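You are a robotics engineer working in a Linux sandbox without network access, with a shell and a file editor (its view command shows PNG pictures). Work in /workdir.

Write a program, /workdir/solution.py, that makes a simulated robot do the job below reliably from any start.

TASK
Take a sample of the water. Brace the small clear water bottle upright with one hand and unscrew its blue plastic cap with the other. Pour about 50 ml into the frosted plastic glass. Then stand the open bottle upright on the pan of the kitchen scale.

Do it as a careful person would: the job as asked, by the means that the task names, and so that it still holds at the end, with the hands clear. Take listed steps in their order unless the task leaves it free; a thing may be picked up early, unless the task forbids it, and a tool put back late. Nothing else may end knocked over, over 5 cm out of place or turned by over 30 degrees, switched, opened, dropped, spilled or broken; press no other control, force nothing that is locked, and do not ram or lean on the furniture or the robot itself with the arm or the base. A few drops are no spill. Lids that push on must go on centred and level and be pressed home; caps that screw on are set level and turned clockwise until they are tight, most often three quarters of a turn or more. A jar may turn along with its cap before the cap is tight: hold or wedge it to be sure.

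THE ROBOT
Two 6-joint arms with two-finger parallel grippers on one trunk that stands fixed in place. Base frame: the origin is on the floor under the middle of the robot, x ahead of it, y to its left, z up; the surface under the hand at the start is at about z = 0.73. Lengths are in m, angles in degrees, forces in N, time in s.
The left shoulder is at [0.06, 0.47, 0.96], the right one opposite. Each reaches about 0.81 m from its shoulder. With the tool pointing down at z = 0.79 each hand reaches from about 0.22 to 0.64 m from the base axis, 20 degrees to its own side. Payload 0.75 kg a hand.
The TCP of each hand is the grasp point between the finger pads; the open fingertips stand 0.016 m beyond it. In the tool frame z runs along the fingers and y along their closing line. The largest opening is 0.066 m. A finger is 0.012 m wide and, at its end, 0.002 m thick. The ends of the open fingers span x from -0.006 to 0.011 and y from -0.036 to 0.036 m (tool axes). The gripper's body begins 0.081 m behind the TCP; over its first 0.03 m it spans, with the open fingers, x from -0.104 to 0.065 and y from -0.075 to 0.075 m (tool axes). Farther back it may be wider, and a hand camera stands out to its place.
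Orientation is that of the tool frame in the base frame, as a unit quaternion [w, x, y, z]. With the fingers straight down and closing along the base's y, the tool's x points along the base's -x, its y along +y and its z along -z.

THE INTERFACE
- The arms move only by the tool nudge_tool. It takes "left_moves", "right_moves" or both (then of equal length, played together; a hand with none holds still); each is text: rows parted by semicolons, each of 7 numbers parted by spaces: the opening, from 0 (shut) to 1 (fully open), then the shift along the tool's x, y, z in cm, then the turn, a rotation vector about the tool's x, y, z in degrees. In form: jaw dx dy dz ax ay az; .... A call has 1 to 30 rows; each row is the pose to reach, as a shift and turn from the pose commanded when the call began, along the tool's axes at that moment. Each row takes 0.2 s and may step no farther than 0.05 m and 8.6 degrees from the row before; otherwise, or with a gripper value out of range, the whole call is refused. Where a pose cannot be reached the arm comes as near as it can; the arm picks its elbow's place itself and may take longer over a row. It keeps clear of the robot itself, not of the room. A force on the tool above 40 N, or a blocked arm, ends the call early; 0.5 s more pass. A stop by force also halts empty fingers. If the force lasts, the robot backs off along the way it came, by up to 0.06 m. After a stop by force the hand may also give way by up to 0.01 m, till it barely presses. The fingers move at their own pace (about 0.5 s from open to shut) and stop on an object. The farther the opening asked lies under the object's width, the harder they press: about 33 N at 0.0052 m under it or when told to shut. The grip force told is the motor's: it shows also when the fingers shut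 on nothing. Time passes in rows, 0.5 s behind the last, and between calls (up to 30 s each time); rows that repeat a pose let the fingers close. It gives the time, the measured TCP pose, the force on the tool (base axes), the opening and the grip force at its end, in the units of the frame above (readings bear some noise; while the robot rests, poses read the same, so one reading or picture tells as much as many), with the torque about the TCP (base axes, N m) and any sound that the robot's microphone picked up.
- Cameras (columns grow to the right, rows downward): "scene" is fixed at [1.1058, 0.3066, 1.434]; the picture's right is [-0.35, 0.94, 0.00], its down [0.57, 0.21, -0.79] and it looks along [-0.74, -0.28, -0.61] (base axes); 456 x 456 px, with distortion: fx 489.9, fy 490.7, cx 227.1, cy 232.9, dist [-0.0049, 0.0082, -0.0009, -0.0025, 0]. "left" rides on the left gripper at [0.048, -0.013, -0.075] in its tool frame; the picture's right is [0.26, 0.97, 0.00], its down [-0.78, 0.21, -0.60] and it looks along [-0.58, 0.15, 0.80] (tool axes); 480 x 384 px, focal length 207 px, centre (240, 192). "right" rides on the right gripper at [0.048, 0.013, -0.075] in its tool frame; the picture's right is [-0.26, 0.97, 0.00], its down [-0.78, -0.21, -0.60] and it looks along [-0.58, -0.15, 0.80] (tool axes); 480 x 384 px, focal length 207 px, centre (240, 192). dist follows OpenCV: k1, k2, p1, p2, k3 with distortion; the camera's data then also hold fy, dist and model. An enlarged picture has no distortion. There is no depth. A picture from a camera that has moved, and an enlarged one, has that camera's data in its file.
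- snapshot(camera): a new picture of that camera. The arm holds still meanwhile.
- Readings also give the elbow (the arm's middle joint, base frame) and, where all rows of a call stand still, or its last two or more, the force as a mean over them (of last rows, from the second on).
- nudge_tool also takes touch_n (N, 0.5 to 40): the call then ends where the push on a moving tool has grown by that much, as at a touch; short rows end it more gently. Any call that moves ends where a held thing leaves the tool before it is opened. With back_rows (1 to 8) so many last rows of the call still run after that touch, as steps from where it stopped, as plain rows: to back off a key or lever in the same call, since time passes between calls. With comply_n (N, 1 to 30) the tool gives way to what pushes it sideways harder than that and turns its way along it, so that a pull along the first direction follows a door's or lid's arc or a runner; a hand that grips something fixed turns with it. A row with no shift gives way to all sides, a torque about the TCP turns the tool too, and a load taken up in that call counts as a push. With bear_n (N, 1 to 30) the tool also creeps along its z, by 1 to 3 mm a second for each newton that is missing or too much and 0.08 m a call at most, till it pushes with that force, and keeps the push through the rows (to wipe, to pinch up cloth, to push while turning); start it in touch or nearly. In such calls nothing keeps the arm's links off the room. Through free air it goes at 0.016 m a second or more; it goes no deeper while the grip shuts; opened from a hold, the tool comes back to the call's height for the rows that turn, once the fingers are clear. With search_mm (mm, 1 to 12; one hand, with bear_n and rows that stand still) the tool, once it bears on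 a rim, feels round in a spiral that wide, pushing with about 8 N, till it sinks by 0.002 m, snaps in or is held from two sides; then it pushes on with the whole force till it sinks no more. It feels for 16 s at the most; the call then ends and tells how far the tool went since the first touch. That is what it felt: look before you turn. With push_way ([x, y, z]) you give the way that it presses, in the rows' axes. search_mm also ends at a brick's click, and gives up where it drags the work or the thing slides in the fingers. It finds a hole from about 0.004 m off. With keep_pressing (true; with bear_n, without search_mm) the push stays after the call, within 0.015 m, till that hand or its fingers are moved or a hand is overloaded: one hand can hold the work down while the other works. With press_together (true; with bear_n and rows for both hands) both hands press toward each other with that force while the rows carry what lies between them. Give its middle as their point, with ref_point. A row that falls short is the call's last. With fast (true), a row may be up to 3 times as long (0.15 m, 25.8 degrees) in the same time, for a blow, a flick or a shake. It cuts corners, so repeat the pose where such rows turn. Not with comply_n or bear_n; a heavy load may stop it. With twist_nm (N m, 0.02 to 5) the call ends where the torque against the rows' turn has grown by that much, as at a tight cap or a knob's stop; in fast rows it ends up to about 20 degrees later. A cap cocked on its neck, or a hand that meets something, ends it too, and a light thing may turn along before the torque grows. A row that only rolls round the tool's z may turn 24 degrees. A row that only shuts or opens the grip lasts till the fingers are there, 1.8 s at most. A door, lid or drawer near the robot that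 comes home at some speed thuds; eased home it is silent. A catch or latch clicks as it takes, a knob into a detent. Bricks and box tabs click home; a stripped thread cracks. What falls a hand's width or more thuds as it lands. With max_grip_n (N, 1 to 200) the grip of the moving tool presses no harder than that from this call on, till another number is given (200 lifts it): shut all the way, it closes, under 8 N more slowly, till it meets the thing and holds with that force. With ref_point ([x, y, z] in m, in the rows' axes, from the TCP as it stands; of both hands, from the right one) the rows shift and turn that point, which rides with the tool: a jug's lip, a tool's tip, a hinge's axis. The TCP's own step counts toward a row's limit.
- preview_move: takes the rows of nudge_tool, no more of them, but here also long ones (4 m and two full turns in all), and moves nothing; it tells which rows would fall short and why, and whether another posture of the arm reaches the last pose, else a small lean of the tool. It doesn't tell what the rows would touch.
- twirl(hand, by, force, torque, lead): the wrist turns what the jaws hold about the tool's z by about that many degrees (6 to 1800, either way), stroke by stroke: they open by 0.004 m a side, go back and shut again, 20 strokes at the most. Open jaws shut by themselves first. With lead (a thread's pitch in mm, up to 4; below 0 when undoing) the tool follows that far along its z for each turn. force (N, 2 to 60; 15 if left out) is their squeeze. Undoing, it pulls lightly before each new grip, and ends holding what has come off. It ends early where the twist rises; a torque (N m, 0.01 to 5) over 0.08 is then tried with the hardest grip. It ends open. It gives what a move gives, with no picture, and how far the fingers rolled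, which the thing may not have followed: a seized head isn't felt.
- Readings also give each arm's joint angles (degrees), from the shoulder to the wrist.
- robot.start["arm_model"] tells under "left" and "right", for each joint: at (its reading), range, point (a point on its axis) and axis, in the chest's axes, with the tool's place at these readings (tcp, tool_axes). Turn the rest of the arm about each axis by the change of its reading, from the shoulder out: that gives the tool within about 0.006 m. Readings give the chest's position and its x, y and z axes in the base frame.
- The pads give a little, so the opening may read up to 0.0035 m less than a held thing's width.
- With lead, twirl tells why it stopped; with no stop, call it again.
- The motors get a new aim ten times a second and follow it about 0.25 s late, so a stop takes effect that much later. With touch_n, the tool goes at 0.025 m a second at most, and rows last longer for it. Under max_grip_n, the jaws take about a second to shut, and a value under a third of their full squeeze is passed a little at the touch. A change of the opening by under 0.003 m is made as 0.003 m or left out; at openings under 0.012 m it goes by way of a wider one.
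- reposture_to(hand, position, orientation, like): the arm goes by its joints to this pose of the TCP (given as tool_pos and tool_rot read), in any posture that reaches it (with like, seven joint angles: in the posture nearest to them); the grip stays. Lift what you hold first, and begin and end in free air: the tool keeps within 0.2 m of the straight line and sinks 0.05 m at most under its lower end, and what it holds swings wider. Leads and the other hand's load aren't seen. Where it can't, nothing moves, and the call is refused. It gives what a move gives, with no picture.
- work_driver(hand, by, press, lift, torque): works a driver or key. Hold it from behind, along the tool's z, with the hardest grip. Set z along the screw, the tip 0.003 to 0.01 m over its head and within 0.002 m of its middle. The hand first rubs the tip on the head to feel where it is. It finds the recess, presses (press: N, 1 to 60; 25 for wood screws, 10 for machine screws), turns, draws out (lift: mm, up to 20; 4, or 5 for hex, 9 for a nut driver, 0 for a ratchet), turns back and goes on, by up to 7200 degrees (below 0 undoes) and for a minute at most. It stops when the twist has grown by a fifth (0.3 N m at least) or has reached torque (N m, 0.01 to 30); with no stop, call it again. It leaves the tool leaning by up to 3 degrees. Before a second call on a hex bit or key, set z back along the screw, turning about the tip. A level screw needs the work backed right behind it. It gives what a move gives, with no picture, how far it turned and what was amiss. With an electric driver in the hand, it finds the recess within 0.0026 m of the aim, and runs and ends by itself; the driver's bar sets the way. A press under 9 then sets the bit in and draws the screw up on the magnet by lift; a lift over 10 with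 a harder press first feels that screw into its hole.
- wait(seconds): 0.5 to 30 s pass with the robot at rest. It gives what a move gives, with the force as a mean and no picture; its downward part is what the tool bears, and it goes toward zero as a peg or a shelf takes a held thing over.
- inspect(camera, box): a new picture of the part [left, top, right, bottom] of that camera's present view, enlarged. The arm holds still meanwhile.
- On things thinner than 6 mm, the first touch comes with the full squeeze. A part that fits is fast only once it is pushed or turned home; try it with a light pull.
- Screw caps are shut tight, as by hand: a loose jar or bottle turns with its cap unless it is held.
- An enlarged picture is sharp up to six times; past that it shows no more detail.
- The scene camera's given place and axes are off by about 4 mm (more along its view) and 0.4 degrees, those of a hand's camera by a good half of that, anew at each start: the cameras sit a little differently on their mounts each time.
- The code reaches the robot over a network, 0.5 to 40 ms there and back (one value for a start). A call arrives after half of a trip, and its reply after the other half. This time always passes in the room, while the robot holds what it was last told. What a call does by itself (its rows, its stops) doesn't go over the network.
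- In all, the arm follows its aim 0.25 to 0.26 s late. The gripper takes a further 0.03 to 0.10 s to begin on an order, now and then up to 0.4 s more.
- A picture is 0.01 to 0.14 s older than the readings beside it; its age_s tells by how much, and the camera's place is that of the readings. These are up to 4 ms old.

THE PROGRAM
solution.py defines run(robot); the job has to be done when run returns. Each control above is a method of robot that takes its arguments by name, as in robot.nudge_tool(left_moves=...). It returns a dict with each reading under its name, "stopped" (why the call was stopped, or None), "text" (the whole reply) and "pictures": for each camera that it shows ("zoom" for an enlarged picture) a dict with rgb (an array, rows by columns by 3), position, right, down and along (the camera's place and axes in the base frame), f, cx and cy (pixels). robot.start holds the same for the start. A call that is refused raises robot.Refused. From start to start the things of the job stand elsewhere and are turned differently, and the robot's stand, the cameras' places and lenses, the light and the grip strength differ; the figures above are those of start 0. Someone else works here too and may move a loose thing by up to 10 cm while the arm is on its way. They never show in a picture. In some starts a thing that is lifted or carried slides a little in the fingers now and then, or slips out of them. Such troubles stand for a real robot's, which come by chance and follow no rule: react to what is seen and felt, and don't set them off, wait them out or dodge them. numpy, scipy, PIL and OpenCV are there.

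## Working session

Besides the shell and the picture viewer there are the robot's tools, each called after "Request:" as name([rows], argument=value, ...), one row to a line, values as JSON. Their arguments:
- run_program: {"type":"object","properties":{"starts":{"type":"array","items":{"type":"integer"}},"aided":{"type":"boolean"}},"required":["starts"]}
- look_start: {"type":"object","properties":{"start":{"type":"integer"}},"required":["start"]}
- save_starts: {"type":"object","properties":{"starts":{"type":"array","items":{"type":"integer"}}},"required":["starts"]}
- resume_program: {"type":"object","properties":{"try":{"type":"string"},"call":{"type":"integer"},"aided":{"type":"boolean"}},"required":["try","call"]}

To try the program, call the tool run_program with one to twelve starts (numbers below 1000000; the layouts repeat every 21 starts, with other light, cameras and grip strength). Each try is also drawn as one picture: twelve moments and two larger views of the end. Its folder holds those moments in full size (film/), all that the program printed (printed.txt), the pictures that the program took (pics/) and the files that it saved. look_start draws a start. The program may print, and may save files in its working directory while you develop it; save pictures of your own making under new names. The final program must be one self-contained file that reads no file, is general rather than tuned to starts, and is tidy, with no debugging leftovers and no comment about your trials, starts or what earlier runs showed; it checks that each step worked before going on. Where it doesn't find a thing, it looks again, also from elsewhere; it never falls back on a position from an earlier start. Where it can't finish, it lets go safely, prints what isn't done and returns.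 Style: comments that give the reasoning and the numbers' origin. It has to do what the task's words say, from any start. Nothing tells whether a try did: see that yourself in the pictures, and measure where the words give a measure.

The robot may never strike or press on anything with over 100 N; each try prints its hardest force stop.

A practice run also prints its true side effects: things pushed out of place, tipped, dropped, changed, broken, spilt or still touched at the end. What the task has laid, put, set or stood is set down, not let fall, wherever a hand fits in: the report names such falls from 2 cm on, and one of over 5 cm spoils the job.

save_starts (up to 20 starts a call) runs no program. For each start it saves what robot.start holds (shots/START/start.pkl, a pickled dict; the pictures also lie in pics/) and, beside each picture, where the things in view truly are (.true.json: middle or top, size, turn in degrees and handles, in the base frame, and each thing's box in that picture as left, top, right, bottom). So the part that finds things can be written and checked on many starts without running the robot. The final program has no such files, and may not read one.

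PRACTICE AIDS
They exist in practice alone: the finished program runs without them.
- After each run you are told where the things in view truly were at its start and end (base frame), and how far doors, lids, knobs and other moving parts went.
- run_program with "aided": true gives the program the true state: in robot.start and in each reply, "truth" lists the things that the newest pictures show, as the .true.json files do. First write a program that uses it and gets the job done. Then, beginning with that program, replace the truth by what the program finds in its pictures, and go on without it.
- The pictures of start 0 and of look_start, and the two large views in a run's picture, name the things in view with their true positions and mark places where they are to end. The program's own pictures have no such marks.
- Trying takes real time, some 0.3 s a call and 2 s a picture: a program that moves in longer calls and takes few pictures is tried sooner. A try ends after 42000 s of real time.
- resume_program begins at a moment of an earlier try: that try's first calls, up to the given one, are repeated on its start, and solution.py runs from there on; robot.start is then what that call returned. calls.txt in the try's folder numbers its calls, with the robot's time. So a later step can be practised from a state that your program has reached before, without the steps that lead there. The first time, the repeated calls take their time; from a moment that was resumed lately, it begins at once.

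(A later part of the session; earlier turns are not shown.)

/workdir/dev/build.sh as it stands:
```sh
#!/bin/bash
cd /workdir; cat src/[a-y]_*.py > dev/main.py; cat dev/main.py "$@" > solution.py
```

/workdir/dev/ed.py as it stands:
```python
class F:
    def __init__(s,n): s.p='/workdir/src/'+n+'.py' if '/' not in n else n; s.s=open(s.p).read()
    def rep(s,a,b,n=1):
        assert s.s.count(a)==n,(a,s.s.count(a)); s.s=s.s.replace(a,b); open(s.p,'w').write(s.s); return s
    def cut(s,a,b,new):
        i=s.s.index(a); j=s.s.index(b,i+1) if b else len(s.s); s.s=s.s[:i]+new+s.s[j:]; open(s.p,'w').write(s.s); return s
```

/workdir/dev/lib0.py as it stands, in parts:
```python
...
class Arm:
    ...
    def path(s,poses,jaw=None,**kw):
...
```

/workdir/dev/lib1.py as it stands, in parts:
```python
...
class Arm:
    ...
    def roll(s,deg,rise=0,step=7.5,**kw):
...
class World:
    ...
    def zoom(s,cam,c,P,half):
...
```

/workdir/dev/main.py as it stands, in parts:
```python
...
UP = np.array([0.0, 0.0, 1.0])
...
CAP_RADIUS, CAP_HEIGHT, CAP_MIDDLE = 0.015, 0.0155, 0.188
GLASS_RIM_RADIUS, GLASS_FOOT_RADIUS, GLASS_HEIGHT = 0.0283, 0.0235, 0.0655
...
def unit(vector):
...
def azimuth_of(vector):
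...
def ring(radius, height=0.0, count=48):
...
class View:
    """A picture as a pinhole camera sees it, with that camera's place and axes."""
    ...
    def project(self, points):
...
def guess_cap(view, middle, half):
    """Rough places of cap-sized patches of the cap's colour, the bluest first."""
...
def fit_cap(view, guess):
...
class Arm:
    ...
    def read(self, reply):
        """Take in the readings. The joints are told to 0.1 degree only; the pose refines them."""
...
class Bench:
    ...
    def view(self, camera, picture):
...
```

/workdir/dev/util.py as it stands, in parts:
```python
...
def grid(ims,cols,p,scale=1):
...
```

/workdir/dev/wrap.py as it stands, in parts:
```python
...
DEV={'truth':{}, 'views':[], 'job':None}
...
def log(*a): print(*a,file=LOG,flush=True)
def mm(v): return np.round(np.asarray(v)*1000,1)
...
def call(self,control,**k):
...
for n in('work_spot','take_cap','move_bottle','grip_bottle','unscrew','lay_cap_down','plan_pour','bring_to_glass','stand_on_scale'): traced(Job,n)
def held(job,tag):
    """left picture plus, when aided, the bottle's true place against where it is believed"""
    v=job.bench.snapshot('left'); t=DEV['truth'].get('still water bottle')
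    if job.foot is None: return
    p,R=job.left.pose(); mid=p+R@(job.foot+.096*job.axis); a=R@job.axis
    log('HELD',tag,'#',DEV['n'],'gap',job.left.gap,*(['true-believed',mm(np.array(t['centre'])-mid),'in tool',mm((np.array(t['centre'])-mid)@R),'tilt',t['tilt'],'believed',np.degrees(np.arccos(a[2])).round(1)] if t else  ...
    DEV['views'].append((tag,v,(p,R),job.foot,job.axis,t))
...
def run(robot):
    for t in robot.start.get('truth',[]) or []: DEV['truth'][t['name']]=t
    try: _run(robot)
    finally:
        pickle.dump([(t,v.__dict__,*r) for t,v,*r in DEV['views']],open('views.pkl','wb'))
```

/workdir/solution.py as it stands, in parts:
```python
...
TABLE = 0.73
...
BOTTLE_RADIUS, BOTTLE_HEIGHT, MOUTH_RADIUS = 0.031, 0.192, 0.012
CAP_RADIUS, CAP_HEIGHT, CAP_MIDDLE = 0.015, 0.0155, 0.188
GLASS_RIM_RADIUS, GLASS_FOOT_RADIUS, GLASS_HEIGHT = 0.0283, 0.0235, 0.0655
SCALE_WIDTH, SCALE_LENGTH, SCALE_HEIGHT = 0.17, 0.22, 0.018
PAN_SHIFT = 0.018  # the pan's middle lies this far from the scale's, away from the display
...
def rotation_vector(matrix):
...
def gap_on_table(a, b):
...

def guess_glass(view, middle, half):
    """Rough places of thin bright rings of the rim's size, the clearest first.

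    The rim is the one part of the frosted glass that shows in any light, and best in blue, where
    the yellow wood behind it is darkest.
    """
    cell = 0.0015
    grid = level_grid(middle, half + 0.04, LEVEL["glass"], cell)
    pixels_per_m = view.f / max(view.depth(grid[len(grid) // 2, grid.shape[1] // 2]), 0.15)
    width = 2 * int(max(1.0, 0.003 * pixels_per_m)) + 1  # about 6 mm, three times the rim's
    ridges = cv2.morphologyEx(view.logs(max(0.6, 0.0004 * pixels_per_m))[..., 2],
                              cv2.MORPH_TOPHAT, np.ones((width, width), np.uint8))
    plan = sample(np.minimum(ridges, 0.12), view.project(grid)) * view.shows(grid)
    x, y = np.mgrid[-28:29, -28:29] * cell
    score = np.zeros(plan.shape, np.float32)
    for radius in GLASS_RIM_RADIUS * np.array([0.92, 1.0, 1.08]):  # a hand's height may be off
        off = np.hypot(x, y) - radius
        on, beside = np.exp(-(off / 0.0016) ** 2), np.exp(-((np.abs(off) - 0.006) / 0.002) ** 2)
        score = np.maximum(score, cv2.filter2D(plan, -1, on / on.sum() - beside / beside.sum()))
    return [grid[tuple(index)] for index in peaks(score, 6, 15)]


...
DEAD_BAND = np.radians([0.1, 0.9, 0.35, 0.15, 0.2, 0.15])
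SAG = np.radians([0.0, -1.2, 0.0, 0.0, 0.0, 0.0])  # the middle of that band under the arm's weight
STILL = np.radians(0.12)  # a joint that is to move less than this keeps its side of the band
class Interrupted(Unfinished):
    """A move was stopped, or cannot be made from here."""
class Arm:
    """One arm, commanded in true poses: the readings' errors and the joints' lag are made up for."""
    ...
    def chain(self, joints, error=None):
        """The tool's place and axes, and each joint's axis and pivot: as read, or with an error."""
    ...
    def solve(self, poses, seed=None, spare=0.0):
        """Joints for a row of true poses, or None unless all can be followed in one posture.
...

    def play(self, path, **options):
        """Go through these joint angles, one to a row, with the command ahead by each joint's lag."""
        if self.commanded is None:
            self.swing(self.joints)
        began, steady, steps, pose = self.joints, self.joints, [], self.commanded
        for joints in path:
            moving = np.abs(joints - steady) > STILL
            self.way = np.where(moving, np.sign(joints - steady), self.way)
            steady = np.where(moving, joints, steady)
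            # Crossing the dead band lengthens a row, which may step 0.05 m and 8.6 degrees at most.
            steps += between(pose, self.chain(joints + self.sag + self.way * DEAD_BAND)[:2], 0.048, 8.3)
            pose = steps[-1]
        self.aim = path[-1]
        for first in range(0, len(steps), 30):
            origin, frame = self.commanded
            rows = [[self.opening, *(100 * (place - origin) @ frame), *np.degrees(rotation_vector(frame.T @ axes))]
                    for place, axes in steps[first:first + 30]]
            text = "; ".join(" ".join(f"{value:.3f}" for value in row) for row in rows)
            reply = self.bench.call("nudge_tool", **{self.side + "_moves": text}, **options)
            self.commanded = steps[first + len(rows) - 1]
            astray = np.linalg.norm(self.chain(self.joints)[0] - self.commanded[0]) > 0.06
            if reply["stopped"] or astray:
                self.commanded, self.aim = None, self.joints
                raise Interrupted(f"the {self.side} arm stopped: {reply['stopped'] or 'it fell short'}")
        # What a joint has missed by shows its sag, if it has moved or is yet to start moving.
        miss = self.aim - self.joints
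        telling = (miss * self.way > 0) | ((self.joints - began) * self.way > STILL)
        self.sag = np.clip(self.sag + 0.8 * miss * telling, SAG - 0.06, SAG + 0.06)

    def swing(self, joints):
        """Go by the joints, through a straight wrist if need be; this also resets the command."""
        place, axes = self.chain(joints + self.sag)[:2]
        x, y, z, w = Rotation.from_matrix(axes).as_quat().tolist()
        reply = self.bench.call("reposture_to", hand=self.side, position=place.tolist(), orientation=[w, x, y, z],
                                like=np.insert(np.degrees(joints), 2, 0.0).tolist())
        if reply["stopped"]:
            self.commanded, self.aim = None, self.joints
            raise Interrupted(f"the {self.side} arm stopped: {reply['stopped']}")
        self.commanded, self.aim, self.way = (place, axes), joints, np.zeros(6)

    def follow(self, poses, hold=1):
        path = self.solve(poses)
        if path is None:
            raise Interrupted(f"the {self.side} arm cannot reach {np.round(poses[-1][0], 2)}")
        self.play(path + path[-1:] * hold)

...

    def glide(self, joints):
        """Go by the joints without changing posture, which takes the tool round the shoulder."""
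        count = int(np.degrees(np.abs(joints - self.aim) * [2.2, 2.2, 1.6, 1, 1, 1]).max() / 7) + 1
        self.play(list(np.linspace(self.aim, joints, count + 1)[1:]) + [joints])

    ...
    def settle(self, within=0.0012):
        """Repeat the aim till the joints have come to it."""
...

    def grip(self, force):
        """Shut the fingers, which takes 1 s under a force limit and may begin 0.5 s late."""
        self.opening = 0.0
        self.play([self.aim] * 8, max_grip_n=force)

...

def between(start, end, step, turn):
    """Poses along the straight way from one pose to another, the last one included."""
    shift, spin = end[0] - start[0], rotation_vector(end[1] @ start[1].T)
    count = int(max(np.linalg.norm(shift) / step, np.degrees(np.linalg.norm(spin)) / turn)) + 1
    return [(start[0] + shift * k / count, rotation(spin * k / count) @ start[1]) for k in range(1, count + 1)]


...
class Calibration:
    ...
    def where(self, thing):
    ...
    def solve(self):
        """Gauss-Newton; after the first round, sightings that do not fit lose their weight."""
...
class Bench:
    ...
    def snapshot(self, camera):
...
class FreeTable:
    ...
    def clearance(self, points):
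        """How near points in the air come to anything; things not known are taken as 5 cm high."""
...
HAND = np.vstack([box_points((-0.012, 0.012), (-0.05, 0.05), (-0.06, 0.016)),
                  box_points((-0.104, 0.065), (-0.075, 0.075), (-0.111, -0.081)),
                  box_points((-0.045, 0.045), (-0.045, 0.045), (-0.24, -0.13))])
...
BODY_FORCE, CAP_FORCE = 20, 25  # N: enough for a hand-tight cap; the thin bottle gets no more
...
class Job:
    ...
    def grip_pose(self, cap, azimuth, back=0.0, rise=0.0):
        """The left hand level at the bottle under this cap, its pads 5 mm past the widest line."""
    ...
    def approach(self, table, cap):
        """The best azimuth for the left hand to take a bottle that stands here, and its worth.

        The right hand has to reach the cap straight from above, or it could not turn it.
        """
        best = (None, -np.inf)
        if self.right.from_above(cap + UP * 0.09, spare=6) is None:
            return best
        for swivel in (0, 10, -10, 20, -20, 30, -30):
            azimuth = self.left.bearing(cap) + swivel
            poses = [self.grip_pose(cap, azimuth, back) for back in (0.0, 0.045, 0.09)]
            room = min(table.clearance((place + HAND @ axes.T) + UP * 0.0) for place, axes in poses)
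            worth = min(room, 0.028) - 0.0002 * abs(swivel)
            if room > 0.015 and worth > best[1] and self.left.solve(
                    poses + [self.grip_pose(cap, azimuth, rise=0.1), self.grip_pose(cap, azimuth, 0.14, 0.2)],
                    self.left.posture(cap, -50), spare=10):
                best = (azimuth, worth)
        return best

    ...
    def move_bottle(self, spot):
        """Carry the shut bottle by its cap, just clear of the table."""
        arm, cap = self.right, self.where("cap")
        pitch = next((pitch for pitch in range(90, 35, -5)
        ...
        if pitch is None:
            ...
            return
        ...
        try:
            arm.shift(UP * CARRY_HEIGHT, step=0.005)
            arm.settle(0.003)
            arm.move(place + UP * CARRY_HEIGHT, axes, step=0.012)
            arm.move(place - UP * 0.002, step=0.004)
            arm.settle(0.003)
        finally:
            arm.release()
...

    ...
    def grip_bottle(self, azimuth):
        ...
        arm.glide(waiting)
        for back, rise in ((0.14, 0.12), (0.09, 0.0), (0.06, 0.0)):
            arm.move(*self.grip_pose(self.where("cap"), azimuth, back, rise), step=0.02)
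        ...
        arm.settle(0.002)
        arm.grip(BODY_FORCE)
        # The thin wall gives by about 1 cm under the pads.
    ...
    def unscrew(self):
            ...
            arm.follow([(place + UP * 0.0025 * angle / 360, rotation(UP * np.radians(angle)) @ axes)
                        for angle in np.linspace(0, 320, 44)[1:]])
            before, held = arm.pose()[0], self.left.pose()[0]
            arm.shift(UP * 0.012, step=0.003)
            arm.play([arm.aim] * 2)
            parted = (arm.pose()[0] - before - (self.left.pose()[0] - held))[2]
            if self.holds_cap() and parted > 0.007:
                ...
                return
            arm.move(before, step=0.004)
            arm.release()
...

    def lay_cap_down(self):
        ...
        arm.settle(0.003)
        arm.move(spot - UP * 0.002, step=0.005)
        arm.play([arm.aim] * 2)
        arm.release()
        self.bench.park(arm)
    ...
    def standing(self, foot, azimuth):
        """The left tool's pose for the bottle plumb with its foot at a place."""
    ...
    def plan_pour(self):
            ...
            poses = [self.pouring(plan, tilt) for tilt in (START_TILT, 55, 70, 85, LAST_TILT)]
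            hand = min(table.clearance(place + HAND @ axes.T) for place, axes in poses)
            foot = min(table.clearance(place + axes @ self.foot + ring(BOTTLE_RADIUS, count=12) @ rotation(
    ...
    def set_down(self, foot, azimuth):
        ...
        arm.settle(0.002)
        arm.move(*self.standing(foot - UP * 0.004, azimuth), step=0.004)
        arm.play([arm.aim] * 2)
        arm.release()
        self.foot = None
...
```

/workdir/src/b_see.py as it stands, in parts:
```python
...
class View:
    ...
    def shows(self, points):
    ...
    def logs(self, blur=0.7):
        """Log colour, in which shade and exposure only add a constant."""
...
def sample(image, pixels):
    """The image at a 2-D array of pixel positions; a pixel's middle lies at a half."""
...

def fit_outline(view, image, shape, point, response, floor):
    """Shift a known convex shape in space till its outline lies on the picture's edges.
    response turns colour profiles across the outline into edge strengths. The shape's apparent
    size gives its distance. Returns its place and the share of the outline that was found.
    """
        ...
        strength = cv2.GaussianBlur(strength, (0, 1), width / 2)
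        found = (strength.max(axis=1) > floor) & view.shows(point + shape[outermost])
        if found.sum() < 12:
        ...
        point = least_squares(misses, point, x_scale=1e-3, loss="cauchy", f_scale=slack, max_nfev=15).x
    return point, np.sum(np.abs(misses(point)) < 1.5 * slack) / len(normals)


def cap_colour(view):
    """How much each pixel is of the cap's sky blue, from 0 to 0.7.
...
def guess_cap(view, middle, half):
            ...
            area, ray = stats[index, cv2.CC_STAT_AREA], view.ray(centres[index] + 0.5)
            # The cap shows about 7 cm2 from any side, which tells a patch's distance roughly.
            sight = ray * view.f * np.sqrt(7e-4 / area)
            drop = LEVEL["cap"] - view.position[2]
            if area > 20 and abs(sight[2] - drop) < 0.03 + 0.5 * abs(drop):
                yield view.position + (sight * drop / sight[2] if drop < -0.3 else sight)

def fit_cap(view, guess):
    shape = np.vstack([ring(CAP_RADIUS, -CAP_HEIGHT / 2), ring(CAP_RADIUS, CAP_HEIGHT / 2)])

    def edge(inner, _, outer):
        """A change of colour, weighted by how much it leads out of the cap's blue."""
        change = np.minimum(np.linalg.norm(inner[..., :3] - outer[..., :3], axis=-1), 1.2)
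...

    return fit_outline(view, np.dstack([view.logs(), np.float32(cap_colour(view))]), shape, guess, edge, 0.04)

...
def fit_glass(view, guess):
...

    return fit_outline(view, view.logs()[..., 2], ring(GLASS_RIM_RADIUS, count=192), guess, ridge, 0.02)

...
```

View /workdir/dev/v.png

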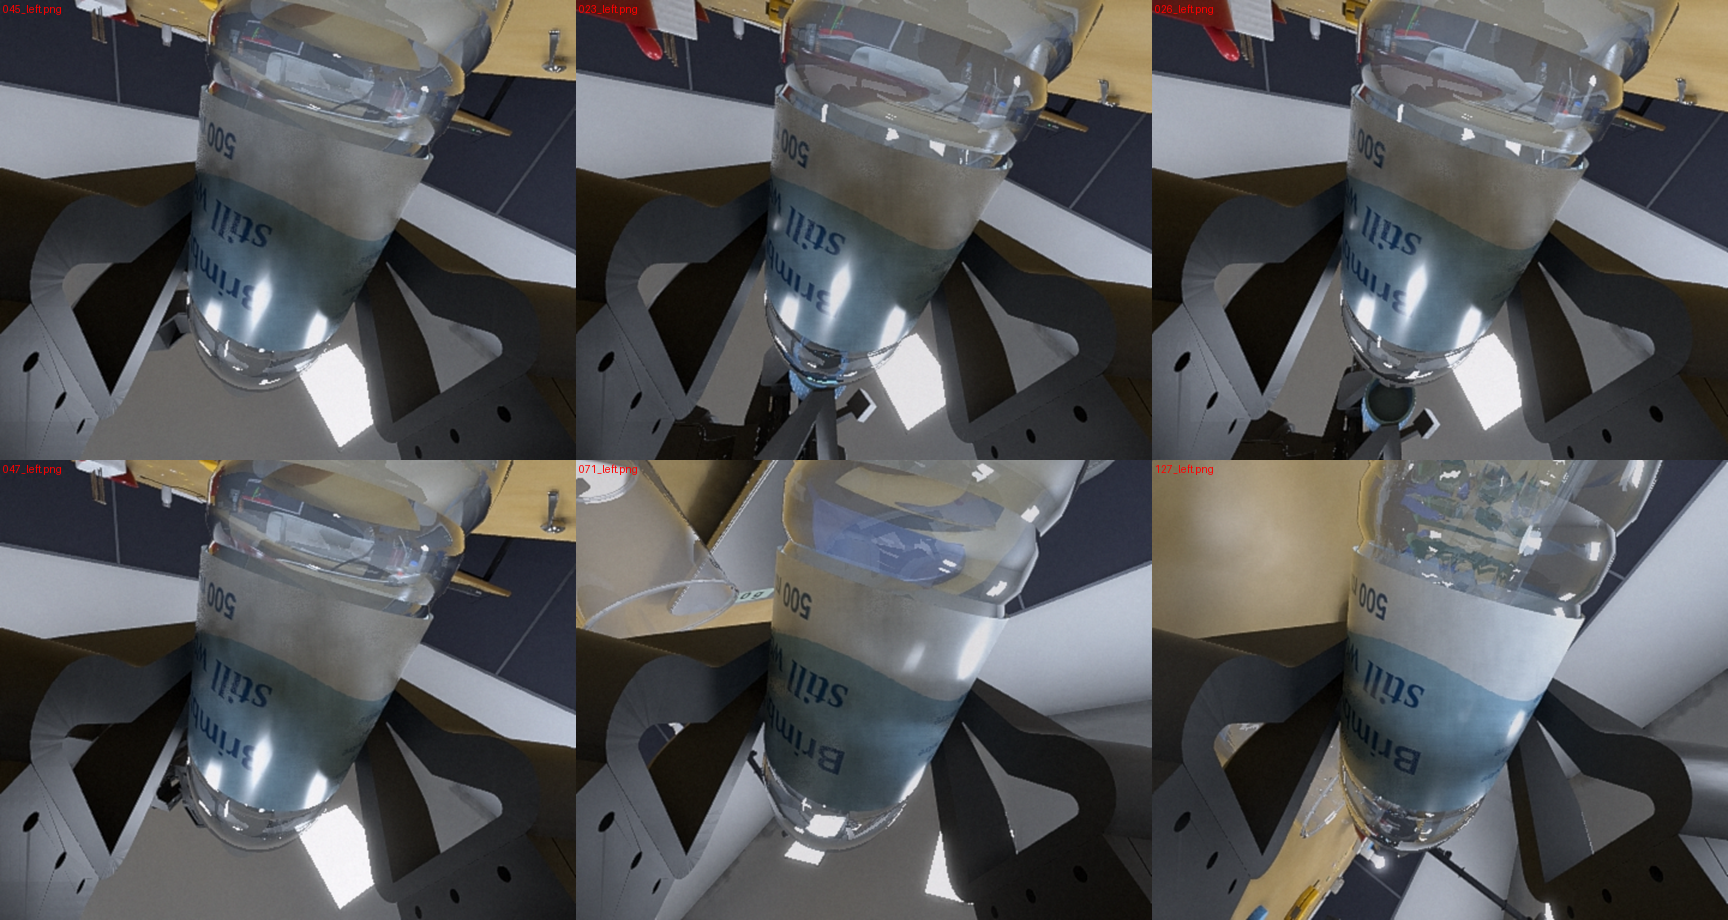

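```bash
cd /workdir; cat dev/util.py | head -40; cat > dev/t10.py <<'E'
import sys,json,glob; sys.path.insert(0,'dev')
from main import *
from PIL import Image
np.set_printoptions(suppress=True,precision=4)
def load(f):
    d=json.load(open(f.replace('.png','.json'))); d['rgb']=np.array(Image.open(f).convert('RGB')); return View(d)
for run in('015_start8','015_start0'):
  for f in sorted(glob.glob(f'runs/{run}/pics/*zoom.png')):
    v=load(f)
    if v.position[2]>0.82: continue
    gs=list(guess_cap(v,None,None))
    print(f,v.position,[(g,*fit_cap(v,g)) for g in gs][:3])
E
python dev/t10.py | cut -c1-330
```

```text
import json,pickle,numpy as np,cv2
from PIL import Image
def load(path):
    path=path.replace('.png','')
    c=json.load(open(path+'.json'))
    for k in('position','right','down','along','dist'):
        if k in c:c[k]=np.array(c[k],float)
    c['rgb']=np.array(Image.open(path+'.png').convert('RGB'));return c
def start(s): return pickle.load(open(f'/workdir/shots/{s}/start.pkl','rb'))
def true(s,cam='scene'):
    g={}
    for c in('left','right','scene',cam):
        g.update({t['name']:t for t in json.load(open(f'/workdir/shots/{s}/pics/000_{c}.true.json'))['things']})
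    return g
def save(a,p): Image.fromarray(np.clip(a,0,255).astype(np.uint8)).save(p)
def grid(ims,cols,p,scale=1):
    ims=[np.dstack([i]*3) if i.ndim==2 else i for i in ims]
    h=max(i.shape[0] for i in ims);w=max(i.shape[1] for i in ims)
    G=np.zeros((h*((len(ims)+cols-1)//cols),w*cols,3),np.uint8)
    for k,i in enumerate(ims): G[k//cols*h:k//cols*h+i.shape[0],k%cols*w:k%cols*w+i.shape[1]]=np.clip(i,0,255)
    if scale!=1: G=cv2.resize(G,None,fx=scale,fy=scale,interpolation=cv2.INTER_AREA if scale<1 else cv2.INTER_CUBIC)
    save(G,p)
runs/015_start8/pics/073_zoom.png [0.3275 0.0438 0.7885] [(array([ 0.4497, -0.1867,  0.9813]), array([ 0.4348, -0.1587,  0.9525]), np.float64(0.3541666666666667)), (array([ 0.5908, -0.5723,  0.9993]), array([ 0.6212, -0.6421,  1.0226]), np.float64(0.5833333333333334)), (array([ 0.8562, -0.7439,  0.9815]), array([ 0.8757, -0.7778
runs/015_start8/pics/088_zoom.png [0.3275 0.0442 0.7895] [(array([ 0.4524, -0.1901,  0.9845]), array([ 0.4483, -0.1746,  0.9698]), np.float64(0.3541666666666667)), (array([ 0.5861, -0.5642,  0.9932]), array([ 0.6181, -0.6403,  1.0194]), np.float64(0.4166666666666667)), (array([ 0.8486, -0.7348,  0.9744]), array([ 0.8893, -0.802 
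runs/015_start8/pics/099_zoom.png [0.327  0.0435 0.7887] [(array([ 0.461 , -0.2144,  1.0041]), array([ 0.4862, -0.268 ,  1.0477]), np.float64(0.2708333333333333)), (array([ 0.5911, -0.564 ,  0.9978]), array([ 0.6086, -0.6081,  1.0127]), np.float64(0.5)), (array([ 0.9229, -0.8271,  1.0037]), array([ 0.8031, -0.6728,  0.9601]), np
runs/015_start8/pics/110_zoom.png [0.3278 0.0434 0.7886] [(array([ 0.4516, -0.189 ,  0.9845]), array([ 0.4801, -0.2434,  1.0308]), np.float64(0.3541666666666667)), (array([ 0.5889, -0.5653,  0.9995]), array([ 0.607 , -0.6109,  1.0164]), np.float64(0.5)), (array([ 0.8999, -0.8033,  1.0007]), array([ 0.8229, -0.7128,  0.9746]), np
runs/015_start8/pics/125_zoom.png [0.3267 0.0445 0.7884] [(array([ 0.451 , -0.1877,  0.9815]), array([ 0.4317, -0.1453,  0.9418]), np.float64(0.4375)), (array([ 0.5904, -0.565 ,  0.995 ]), array([ 0.6281, -0.6532,  1.024 ]), np.float64(0.4583333333333333)), (array([ 0.8629, -0.7495,  0.9808]), array([ 0.9356, -0.876 ,  1.0097]),
runs/015_start8/pics/135_zoom.png [0.3277 0.0442 0.7886] [(array([ 0.4515, -0.19  ,  0.9841]), array([ 0.4729, -0.2274,  1.0169]), np.float64(0.3125)), (array([ 0.59  , -0.5721,  0.9994]), array([ 0.6165, -0.6368,  1.0207]), np.float64(0.4166666666666667)), (array([ 0.8764, -0.7775,  0.9895]), array([ 1.0827, -1.1031,  1.0703]),
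runs/015_start0/pics/110_zoom.png [0.3421 0.0002 0.7944] [(array([ 0.4919, -0.199 ,  0.9982]), array([ 0.524 , -0.2457,  1.045 ]), np.float64(0.2916666666666667)), (array([ 0.6682, -0.4753,  1.0001]), array([ 0.7109, -0.5394,  1.0273]), np.float64(0.5416666666666666)), (array([ 0.4096, -0.0849,  0.8335]), array([ 0.3895, -0.064 
runs/015_start0/pics/127_zoom.png [0.3422 0.001  0.7942] [(array([ 0.4925, -0.2004,  0.9999]), array([ 0.5269, -0.2501,  1.0493]), np.float64(0.4375)), (array([ 0.6625, -0.4681,  0.9975]), array([ 0.715 , -0.5472,  1.0311]), np.float64(0.5208333333333334)), (array([ 0.6313, -0.537 ,  1.0011]), array([ 0.6147, -0.5039,  0.9887]),
runs/015_start0/pics/140_zoom.png [ 0.3432 -0.0002  0.795 ] [(array([ 0.49  , -0.1988,  0.9977]), array([ 0.5131, -0.2304,  1.0282]), np.float64(0.3541666666666667)), (array([ 0.6629, -0.47  ,  0.9975]), array([ 0.7095, -0.5407,  1.0271]), np.float64(0.4583333333333333)), (array([ 0.6401, -0.5539,  1.0079]), array([ 0.6645, -0.6
runs/015_start0/pics/157_zoom.png [0.3435 0.0005 0.7947] [(array([ 0.4925, -0.2015,  1.0007]), array([ 0.5145, -0.2339,  1.0314]), np.float64(0.3333333333333333)), (array([ 0.6619, -0.4717,  0.998 ]), array([ 0.7081, -0.5426,  1.0281]), np.float64(0.5416666666666666)), (array([ 0.6326, -0.5445,  1.0033]), array([ 0.6138, -0.5076
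runs/015_start0/pics/169_zoom.png [0.3431 0.0011 0.7943] [(array([ 0.4898, -0.1984,  0.9965]), array([ 0.512 , -0.2306,  1.0274]), np.float64(0.3958333333333333)), (array([ 0.6608, -0.4723,  0.9978]), array([ 0.7092, -0.5469,  1.0294]), np.float64(0.5416666666666666)), (array([ 0.6392, -0.5585,  1.009 ]), array([ 0.6633, -0.6098
```

```bash
cd /workdir; cat > dev/t10.py <<'E'
import sys,json,glob; sys.path.insert(0,'dev')
from main import *
from PIL import Image
from util import grid
np.set_printoptions(suppress=True,precision=4)
def load(f):
    d=json.load(open(f.replace('.png','.json'))); d['rgb']=np.array(Image.open(f).convert('RGB')); return View(d)
ims=[]
for run in('015_start8','015_start0'):
  for f in sorted(glob.glob(f'runs/{run}/pics/*zoom.png')):
    v=load(f)
    if v.position[2]>0.82: continue
    g=list(guess_cap(v,None,None))[0]
    s=unit(g-v.position); g=v.position+s*np.hypot(.16,.128)-UP*.003
    p,sc=fit_cap(v,g)
    print(f,np.linalg.norm(p-v.position).round(4),p-g,sc)
    im=v.rgb.copy()
    for q in v.project(p+np.vstack([ring(CAP_RADIUS, -CAP_HEIGHT / 2), ring(CAP_RADIUS, CAP_HEIGHT / 2)])): cv2.circle(im,tuple(int(x) for x in q),1,(255,0,0),-1)
    ims.append(im)
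grid([ims[0],ims[-1]],2,'dev/v.png',1.5)
E
python dev/t10.py | cut -c1-330
```

```text
runs/015_start8/pics/073_zoom.png 0.2046 [ 0.0038 -0.0026 -0.0032] 0.75
runs/015_start8/pics/088_zoom.png 0.2035 [ 0.0028 -0.0023 -0.0041] 0.7708333333333334
runs/015_start8/pics/099_zoom.png 0.2371 [ 0.0179 -0.0237  0.0174] 0.4583333333333333
runs/015_start8/pics/110_zoom.png 0.2038 [ 0.0035 -0.0022 -0.0038] 0.7708333333333334
runs/015_start8/pics/125_zoom.png 0.2049 [ 0.0038 -0.003  -0.0032] 0.7916666666666666
runs/015_start8/pics/135_zoom.png 0.2044 [ 0.0036 -0.0027 -0.0035] 0.7083333333333334
runs/015_start0/pics/110_zoom.png 0.2407 [ 0.0174 -0.0263  0.0209] 0.4375
runs/015_start0/pics/127_zoom.png 0.2454 [ 0.0198 -0.0292  0.0239] 0.4166666666666667
runs/015_start0/pics/140_zoom.png 0.2423 [ 0.0191 -0.0266  0.022 ] 0.3333333333333333
runs/015_start0/pics/157_zoom.png 0.2424 [ 0.0187 -0.027   0.022 ] 0.3541666666666667
runs/015_start0/pics/169_zoom.png 0.2055 [ 0.0025 -0.0047 -0.0027] 0.6666666666666666
```

View /workdir/dev/v.png

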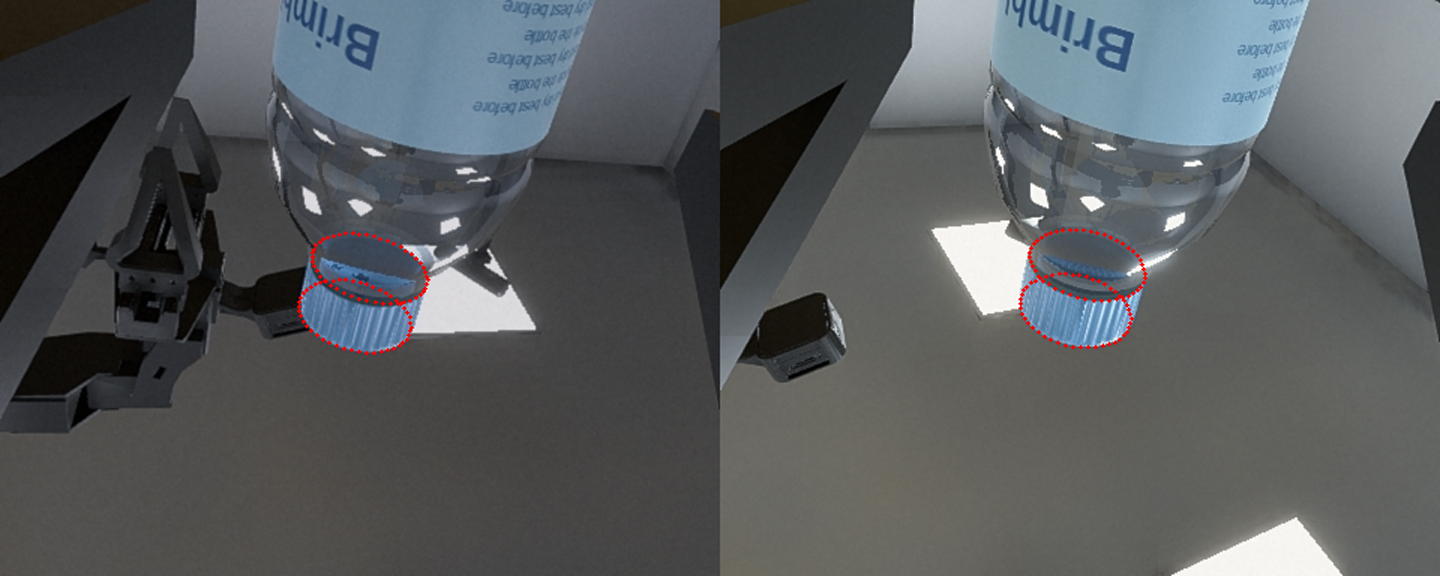

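```bash
cd /workdir; cat > /tmp/e.py <<'E'
import sys; sys.path.insert(0,'dev')
from ed import F
f=F('b_see')
f.rep("def fit_outline(view, image, shape, point, response, floor):","def fit_outline(view, image, shape, visible, point, response, floor):")
f.rep("size gives its distance. Returns its place and the share of the outline that was found.","size gives its distance. Returns its place and the share of the visible outline that was found.")
f.rep("found = (strength.max(axis=1) > floor) & view.shows(point + shape[outermost])","found = (strength.max(axis=1) > floor) & visible[outermost] & view.shows(point + shape[outermost])")
f.rep("< 1.5 * slack) / len(normals)","< 1.5 * slack) / visible[outermost].sum()")
f.rep("(sight * drop / sight[2] if drop < -0.3 else sight)","(sight if -0.3 < drop < 0.08 else sight * drop / sight[2])")
f.rep("""            # The cap shows about 7 cm2 from any side, which tells a patch's distance roughly.
""","""            # The cap shows about 7 cm2, which tells a patch's distance roughly. From high above,
            # or from below, where the bottle hides half of it, its level tells that better.
""")
f.rep("""    shape = np.vstack([ring(CAP_RADIUS, -CAP_HEIGHT / 2), ring(CAP_RADIUS, CAP_HEIGHT / 2)])
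""","""    shape = np.vstack([ring(CAP_RADIUS, -CAP_HEIGHT / 2), ring(CAP_RADIUS, CAP_HEIGHT / 2)])
    sight = unit(guess - view.position)
    behind_neck = (sight[2] > 0.15) & (shape[:, 2] < 0) & (shape[:, :2] @ sight[:2] > 0)
""")
f.rep("""    return fit_outline(view, np.dstack([view.logs(), np.float32(cap_colour(view))]), shape, guess, edge, 0.04)""",
"""    image = np.dstack([view.logs(), np.float32(cap_colour(view))])
    return fit_outline(view, image, shape, ~behind_neck, guess, edge, 0.04)""")
f.rep("""    return fit_outline(view, view.logs()[..., 2], ring(GLASS_RIM_RADIUS, count=192), guess, ridge, 0.02)""",
"""    rim = ring(GLASS_RIM_RADIUS, count=192)
    return fit_outline(view, view.logs()[..., 2], rim, np.ones(len(rim), bool), guess, ridge, 0.02)""")
E
python /tmp/e.py; dev/build.sh dev/wrap.py dev/pour0.py
python - <<'E'
import re
s=open('dev/t10.py').read()
s=s.replace("    s=unit(g-v.position); g=v.position+s*np.hypot(.16,.128)-UP*.003\n","")
open('dev/t10.py','w').write(s)
E
python dev/t10.py | cut -c1-330
```

```text
runs/015_start8/pics/073_zoom.png 0.2177 [ 0.0037 -0.0021 -0.0055] 0.8076923076923077
runs/015_start8/pics/088_zoom.png 0.2197 [ 0.0039 -0.0048 -0.0041] 0.84
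runs/015_start8/pics/099_zoom.png 0.2171 [0. 0. 0.] 0.0
runs/015_start8/pics/110_zoom.png 0.2168 [0. 0. 0.] 0.0
runs/015_start8/pics/125_zoom.png 0.2077 [-0.0007  0.0053 -0.0128] 0.9615384615384616
runs/015_start8/pics/135_zoom.png 0.2936 [ 0.0283 -0.0571  0.041 ] 0.64
runs/015_start0/pics/110_zoom.png 0.1953 [0. 0. 0.] 0.0
runs/015_start0/pics/127_zoom.png 0.1955 [0. 0. 0.] 0.0
runs/015_start0/pics/140_zoom.png 0.1939 [0. 0. 0.] 0.0
runs/015_start0/pics/157_zoom.png 0.1944 [0. 0. 0.] 0.0
runs/015_start0/pics/169_zoom.png 0.1956 [0. 0. 0.] 0.0
```

```bash
cd /workdir; cat dev/t8.py; cp -r src /tmp/src_bak1
```

```text
import sys,time,glob; sys.path.insert(0,'/workdir/dev')
from util import *; import main as M
np.set_printoptions(suppress=True,precision=1,linewidth=200)
def tr(g): return {'cap':np.array(g['still water bottle']['centre'])+[0,0,.092],'glass':np.array(g['frosted plastic glass']['centre'])+[0,0,.0325],'scale':np.array(g['kitchen scale pan']['top'])}
def err(v,p,T):
    s=p-v.position; return (p-s*(p[2]-T[2])/s[2]-T)[:2]*1000
def rank(v,T,th):
    c=list(M.GUESS[th](v,M.REACH_MIDDLE,M.REACH_HALF)); r=[i for i,p in enumerate(c) if np.linalg.norm(err(v,p,T))<28]
    return f"{r[0] if r else 'MISS'}/{len(c)}"+(f"({M.match_scale(v,T)[1]:.2f})" if th=='scale' else '')
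def test(v,T,th):
    p=M.find(v,th,T,.07)
    if p is None: return th+' MISS '+str([round(M.FIT[th](v,g)[1],2) for g in M.GUESS[th](v,T,.07)])
    return f'{th} {M.FIT[th](v,p)[1]:.2f} e={err(v,p,T)} r={100*(np.linalg.norm(p-v.position)/np.linalg.norm(T-v.position)-1):.1f}%'
if __name__=='__main__':
  o=[]
  for s in range(40):
    T=tr(true(s)); v=M.View(start(s)['pictures']['scene'],'scene')
    o.append(f'{s}: '+' '.join(rank(v,T[th],th) for th in T))
  print(' | '.join(o))
  for s in (0,5,7,9,15,19):
    g,out=pickle.load(open(f'runs/012_start{s}/data.pkl','rb')); T=tr(g)
    print(s,' | '.join(cam[0]+':'+test(M.View(c,cam),T[n],n) for n,cam,c,t in out if n!='all'))
```

```bash
cd /workdir; python dev/t8.py | tail -6 > /tmp/t8_old.txt; cat > /tmp/e.py <<'E'
import sys; sys.path.insert(0,'dev')
from ed import F
f=F('b_see')
f.cut("def fit_outline(","def cap_colour(",'''def cylinder_outline(sight, radius, height):
    """The outline of an upright cylinder that is seen along sight, as offsets from its middle.

    The underside is left out, because the bottle hides it.
    """
    spread = np.degrees(np.arccos(min(1.0, radius / max(np.hypot(*sight[:2]), 1e-6))))  # of the visible wall
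    back = 360 - spread if -sight[2] > height / 2 else -spread  # round the far rim if the top shows
    near, top = np.linspace(-spread, spread, 40), np.linspace(spread, back, 80)
    angles = np.radians(azimuth_of(-sight) + np.append(near, top))
    return np.column_stack([radius * np.cos(angles), radius * np.sin(angles),
                            np.repeat([-height / 2, height / 2], [len(near), len(top)])])


def fit_outline(view, image, outline, point, response, floor):
    """Shift a known closed outline in space till it lies on the picture's edges.

    response turns colour profiles across the outline into edge strengths. The outline's apparent
    size gives its distance. Returns its place and the share of it that was found.
    """
    closed = np.vstack([outline, outline[:1]])
    run = np.append(0, np.cumsum(np.linalg.norm(np.diff(view.project(point + closed), axis=0), axis=1)))
    outline = np.column_stack([np.interp(np.linspace(0, run[-1], 48, endpoint=False), run, c) for c in closed.T])
    for reach in (0.35, 0.2, 0.12):  # in half widths of the outline, as the fit closes in
        pixels = view.project(point + outline)
        radius = np.ptp(pixels, axis=0).max() / 2
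        if not 3 < radius < view.size.max():
            return point, 0.0
        normals = unit(np.roll(pixels, 1, axis=0) - np.roll(pixels, -1, axis=0)) @ [[0, 1], [-1, 0]]
        normals *= np.sign(np.sum(normals * (pixels - pixels.mean(axis=0))))  # outward
        step = max(0.35, radius / 80)
        count = int(max(reach * radius, 2.0) / step)
        width = int(round(max(0.07 * radius, 1.4) / step))  # of a blurred edge, in steps
        offsets = np.arange(-count - width, count + width + 1) * step
        profiles = sample(image, pixels[:, None] + normals[:, None] * offsets[:, None])
        strength = response(profiles[:, :-2 * width], profiles[:, width:-width], profiles[:, 2 * width:])
        strength = cv2.GaussianBlur(strength, (0, 1), width / 2)
        found = (strength.max(axis=1) > floor) & view.shows(point + outline)
        if found.sum() < 12:
            return point, 0.0
        edges = np.sum(pixels * normals, axis=1) + offsets[width + strength.argmax(axis=1)]
        slack = max(0.5, 0.025 * radius)

        def misses(place):
            return (np.sum(view.project(place + outline) * normals, axis=1) - edges)[found]

        point = least_squares(misses, point, x_scale=1e-3, loss="cauchy", f_scale=slack, max_nfev=15).x
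    return point, np.sum(np.abs(misses(point)) < 1.5 * slack) / len(outline)


''')
f.cut("    shape = np.vstack([ring(CAP_RADIUS, -CAP","    def edge(inner","")
f.rep("return fit_outline(view, image, shape, ~behind_neck, guess, edge, 0.04)","return fit_outline(view, image, cylinder_outline(guess - view.position, CAP_RADIUS, CAP_HEIGHT), guess, edge, 0.04)")
f.rep("""    rim = ring(GLASS_RIM_RADIUS, count=192)
    return fit_outline(view, view.logs()[..., 2], rim, np.ones(len(rim), bool), guess, ridge, 0.02)""","""    return fit_outline(view, view.logs()[..., 2], ring(GLASS_RIM_RADIUS, count=96), guess, ridge, 0.02)""")
E
python /tmp/e.py; dev/build.sh dev/wrap.py dev/pour0.py; sed -i 's/v.project(p+np.vstack.*)): cv2/v.project(p+cylinder_outline(p-v.position,CAP_RADIUS,CAP_HEIGHT)): cv2/' dev/t10.py; python dev/t10.py | cut -c1-330; cat /tmp/t8_old.txt; python dev/t8.py | tail -6
```

```text
runs/015_start8/pics/073_zoom.png 0.2331 [ 0.0061 -0.0077  0.0124] 0.3333333333333333
runs/015_start8/pics/088_zoom.png 0.2121 [ 0.0009  0.0014 -0.0075] 0.3958333333333333
runs/015_start8/pics/099_zoom.png 0.2305 [ 0.0078 -0.0051  0.0113] 0.3541666666666667
runs/015_start8/pics/110_zoom.png 0.2252 [ 0.004  -0.0029  0.0081] 0.2916666666666667
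runs/015_start8/pics/125_zoom.png 0.2522 [ 0.0124 -0.02    0.0237] 0.3125
runs/015_start8/pics/135_zoom.png 0.2303 [ 0.0052 -0.0056  0.0108] 0.3958333333333333
runs/015_start0/pics/110_zoom.png 0.2102 [ 0.0065 -0.0098  0.0091] 0.25
runs/015_start0/pics/127_zoom.png 0.2086 [ 0.0063 -0.0092  0.0071] 0.20833333333333334
runs/015_start0/pics/140_zoom.png 0.2204 [ 0.0106 -0.0154  0.019 ] 0.2708333333333333
runs/015_start0/pics/157_zoom.png 0.2072 [ 0.0065 -0.0095  0.0061] 0.22916666666666666
runs/015_start0/pics/169_zoom.png 0.2238 [ 0.011  -0.0167  0.0201] 0.25
0 s:glass 1.00 e=[1.8 3.7] r=0.6% | s:cap 0.83 e=[4.  7.7] r=-1.1% | s:scale 0.89 e=[-2.  6.] r=-0.0% | l:glass 0.96 e=[2.1 0.7] r=-0.4% | l:glass 0.88 e=[ 2.7 -2.1] r=-1.3%
5 s:glass 1.00 e=[-10.8  -5. ] r=-0.1% | s:cap 0.81 e=[-9.8 -7.9] r=-0.5% | s:scale 0.93 e=[-10.  -6.] r=0.5% | l:glass 1.00 e=[-10.3  -9.7] r=-0.1% | l:glass 0.98 e=[-20.4  -7.7] r=1.1%
7 s:glass 1.00 e=[-1.9 -1. ] r=0.3% | s:cap 1.00 e=[-1.6 -0.7] r=-0.5% | s:scale 0.70 e=[-2. -2.] r=-0.2% | l:glass 1.00 e=[2.6 4.3] r=0.0% | l:glass 1.00 e=[ 4.6 -1. ] r=-0.4%
9 s:glass 0.96 e=[-1.4  3.8] r=0.6% | s:cap 0.81 e=[-0.9  3.1] r=-0.7% | s:scale 0.89 e=[-2.  2.] r=0.2% | l:glass 0.98 e=[-8.   3.8] r=0.4% | l:glass 1.00 e=[-13.1   9.1] r=1.3%
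15 s:glass 0.88 e=[  1.1 -11.8] r=0.2% | s:cap 0.94 e=[  0.8 -10.5] r=-0.1% | s:scale 0.93 e=[ -2. -10.] r=0.2% | l:glass 1.00 e=[20.3  6.9] r=1.4% | l:glass 0.98 e=[32.1 -5.7] r=-0.3%
19 s:glass 1.00 e=[2.  6.3] r=-0.2% | s:cap 1.00 e=[2.  8.6] r=-0.3% | s:scale 0.82 e=[-2.  6.] r=-0.4% | l:glass 1.00 e=[-12.6 -13.2] r=-0.4% | l:glass MISS [np.float64(0.21), np.float64(0.44), np.float64(0.38), np.float64(0.25), np.float64(0.21), 0.0]
0 s:glass 1.00 e=[1.7 3.7] r=0.6% | s:cap 0.98 e=[3.6 7.4] r=-0.5% | s:scale 0.89 e=[-2.  6.] r=-0.0% | l:glass 0.98 e=[2.1 0.7] r=-0.3% | l:glass 0.88 e=[ 2.8 -2.1] r=-1.7%
5 s:glass 1.00 e=[-10.7  -5.1] r=0.0% | s:cap 0.92 e=[-9.8 -7.9] r=-0.9% | s:scale 0.93 e=[-10.  -6.] r=0.5% | l:glass 1.00 e=[-10.3  -9.7] r=-0.2% | l:glass 0.96 e=[-20.4  -7.7] r=1.2%
7 s:glass 1.00 e=[-1.9 -0.9] r=0.4% | s:cap 1.00 e=[-1.7 -0.7] r=-0.7% | s:scale 0.70 e=[-2. -2.] r=-0.2% | l:glass 0.98 e=[2.7 4.3] r=0.1% | l:glass 0.98 e=[ 4.6 -1. ] r=-0.4%
9 s:glass 0.96 e=[-1.4  3.9] r=0.8% | s:cap 0.85 e=[-0.8  3. ] r=-1.3% | s:scale 0.89 e=[-2.  2.] r=0.2% | l:glass 1.00 e=[-8.   3.8] r=0.5% | l:glass 1.00 e=[-13.1   9. ] r=1.7%
15 s:glass 0.83 e=[  1.  -11.9] r=0.3% | s:cap 0.94 e=[  0.8 -10.4] r=-0.4% | s:scale 0.93 e=[ -2. -10.] r=0.2% | l:glass 0.96 e=[20.3  6.8] r=1.2% | l:glass 0.98 e=[32.2 -5.8] r=-0.8%
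19 s:glass 1.00 e=[2.  6.2] r=-0.2% | s:cap 1.00 e=[2.1 8.7] r=-0.3% | s:scale 0.82 e=[-2.  6.] r=-0.4% | l:glass 1.00 e=[-12.6 -13.2] r=-0.7% | l:glass MISS [np.float64(0.17), np.float64(0.38), np.float64(0.29), np.float64(0.17), np.float64(0.23), 0.0]
```

```bash
cd /workdir; cat > /tmp/e.py <<'E'
import sys; sys.path.insert(0,'dev')
from ed import F
f=F('a_head')
f.rep("CAP_RADIUS, CAP_HEIGHT, CAP_MIDDLE = 0.015, 0.0155, 0.188\n","CAP_RADIUS, CAP_HEIGHT, CAP_MIDDLE = 0.015, 0.0155, 0.188\nLABEL_RADIUS, LABEL_HEIGHT, LABEL_MIDDLE = 0.031, 0.054, 0.101\n")
f=F('b_see')
f.rep("def guess_glass(",'''def fit_label(view, guess):
    def edge(inner, _, outer):
        return np.minimum(np.linalg.norm(inner - outer, axis=-1), 0.8)

    outline = cylinder_outline(guess - view.position, LABEL_RADIUS, LABEL_HEIGHT)
    return fit_outline(view, view.logs(), outline, guess, edge, 0.08)


def guess_glass(''')
f=F('c_arm')
f.cut("    def play(self","    def swing(",'''    def play(self, path, free=True):
        """Go through these joint angles, one to a row, with the command ahead by each joint's lag.

        Only a move in free air tells of that lag; what one in touch misses by is left alone.
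        """
        if self.commanded is None:
            self.swing(self.joints)
        began, steady, steps, pose = self.joints, self.joints if free else self.aim, [], self.commanded
        for joints in path:
            moving = np.abs(joints - steady) > STILL
            self.way = np.where(moving, np.sign(joints - steady), self.way)
            steady = np.where(moving, joints, steady)
            # Crossing the dead band lengthens a row, which may step 0.05 m and 8.6 degrees at most.
            steps += between(pose, self.chain(joints + self.sag + self.way * DEAD_BAND)[:2], 0.048, 8.3)
            pose = steps[-1]
        self.aim = path[-1]
        for first in range(0, len(steps), 30):
            self.send(steps[first:first + 30])
        # What a joint has missed by shows its sag, if it has moved or is yet to start moving.
        miss = self.aim - self.joints
        telling = (miss * self.way > 0) | ((self.joints - began) * self.way > STILL)
        self.sag = np.clip(self.sag + 0.8 * miss * telling * free, SAG - 0.06, SAG + 0.06)

    def send(self, poses, **options):
        origin, frame = self.commanded
        rows = [[self.opening, *(100 * (place - origin) @ frame), *np.degrees(rotation_vector(frame.T @ axes))]
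                for place, axes in poses]
        text = "; ".join(" ".join(f"{value:.3f}" for value in row) for row in rows)
        reply = self.bench.call("nudge_tool", **{self.side + "_moves": text}, **options)
        self.commanded = poses[-1]
        astray = np.linalg.norm(self.chain(self.joints)[0] - self.commanded[0]) > 0.06
        if reply["stopped"] or astray:
            self.commanded, self.aim = None, self.joints
            raise Interrupted(f"the {self.side} arm stopped: {reply['stopped'] or 'it fell short'}")

''')
f.cut("    def follow(self","    def glide(",'''    def follow(self, poses, hold=1, free=True):
        path = self.solve(poses)
        if path is None:
            raise Interrupted(f"the {self.side} arm cannot reach {np.round(poses[-1][0], 2)}")
        self.play(path + path[-1:] * hold, free)

    def move(self, place, axes=None, step=0.025, turn=6.0, free=True):
        """Go straight to a true pose, by at most step and turn in each row of 0.2 s."""
        start = self.pose(self.aim)
        self.follow(between(start, (place, start[1] if axes is None else axes), step, turn), free=free)

    def shift(self, offset, step=0.025, free=True):
        self.move(self.pose(self.aim)[0] + offset, step=step, free=free)

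''')
f.cut("    def grip(self","def between(",'''    def fingers(self, opening, rows, **options):
        """Move the fingers with the arm's command left as it is."""
        if self.commanded is None:
            self.swing(self.joints)
        self.opening = opening
        self.send([self.commanded] * rows, **options)

    def grip(self, force):
        self.fingers(0.0, 8, max_grip_n=force)  # that takes 1 s under a force limit, and may begin 0.5 s late

    def release(self):
        self.fingers(1.0, 5)


''')
f=F('g_job')
f.rep("table.clearance((place + HAND @ axes.T) + UP * 0.0)","table.clearance(place + HAND @ axes.T)")
f.rep("""            arm.move(place - UP * 0.002, step=0.004)
            arm.settle(0.003)
""","""            arm.settle(0.003)
            arm.move(place - UP * 0.004, step=0.004, free=False)
""")
f.cut("        for back, rise in ((0.14, 0.12), (0.09, 0.0), (0.06, 0.0)):","        arm.grip(BODY_FORCE)",'''        arm.move(*self.grip_pose(cap, azimuth, 0.14, 0.12), step=0.02)  # the camera level with the cap
        bench.sight("scene", "glass", half=0.11)
        if (not bench.sight("left", "cap") or gap_on_table(self.where("cap"), cap) > 0.02
                or gap_on_table(self.where("glass"), glass) > 0.015):
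            arm.glide(waiting)
            return False
        label = np.append(self.where("cap")[:2], TABLE + LABEL_MIDDLE)
        for back in (0.09, 0.06):
            arm.move(*self.grip_pose(label, azimuth, back), step=0.02)
            arm.settle(0.002)
            seen, share = fit_label(bench.snapshot("left"), label)
            if share < 0.5 or np.linalg.norm(seen - label) > 0.012:
                arm.move(*arm.pose(waiting))
                return False
            label = seen
        cap = label
        arm.move(*self.grip_pose(cap, azimuth, 0.055))
        arm.settle(0.0008)
        arm.move(*self.grip_pose(cap, azimuth), step=0.006)
''')
f.rep("""                        for angle in np.linspace(0, 320, 44)[1:]])""","""                        for angle in np.linspace(0, 320, 44)[1:]], free=False)""")
f.rep("""            arm.shift(UP * 0.012, step=0.003)
            arm.play([arm.aim] * 2)
""","""            arm.shift(UP * 0.014, step=0.003, free=False)
""")
f.rep("arm.move(before, step=0.004)","arm.move(before, step=0.004, free=False)")
f.rep("""        arm.move(spot - UP * 0.002, step=0.005)
        arm.play([arm.aim] * 2)
""","""        arm.move(spot - UP * 0.002, step=0.005, free=False)
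""")
f.rep("""        arm.move(*self.standing(foot - UP * 0.004, azimuth), step=0.004)
        arm.play([arm.aim] * 2)
""","""        arm.move(*self.standing(foot - UP * 0.006, azimuth), step=0.004, free=False)
""")
f=F('dev/wrap.py')
f.rep("def held(job,tag):","""_fl=fit_label
def fit_label(view,guess):
    r=_fl(view,guess); t=DEV['truth'].get('still water bottle',{}); log('LABEL',DEV['n'],mm(r[0]-guess),'in cam',mm((r[0]-guess)@view.axes),round(r[1],2)); DEV['views'].append(('label',view,guess,r)); return r
_play=Arm.play
def play(self,path,free=True):
    b=self.joints; s=self.sag.copy()
    try: _play(self,path,free)
    finally: DEV.setdefault('plays',[]).append((self.side,b,np.array(path),s,self.way.copy(),self.joints,free,self.gap))
Arm.play=play
def held(job,tag):""")
f.rep("open('views.pkl','wb'))","open('views.pkl','wb')); pickle.dump(DEV.get('plays'),open('plays.pkl','wb'))")
E
python /tmp/e.py; dev/build.sh dev/wrap.py dev/pour0.py; python -c "import ast;ast.parse(open('solution.py').read())"
```

```text
(no output)
```

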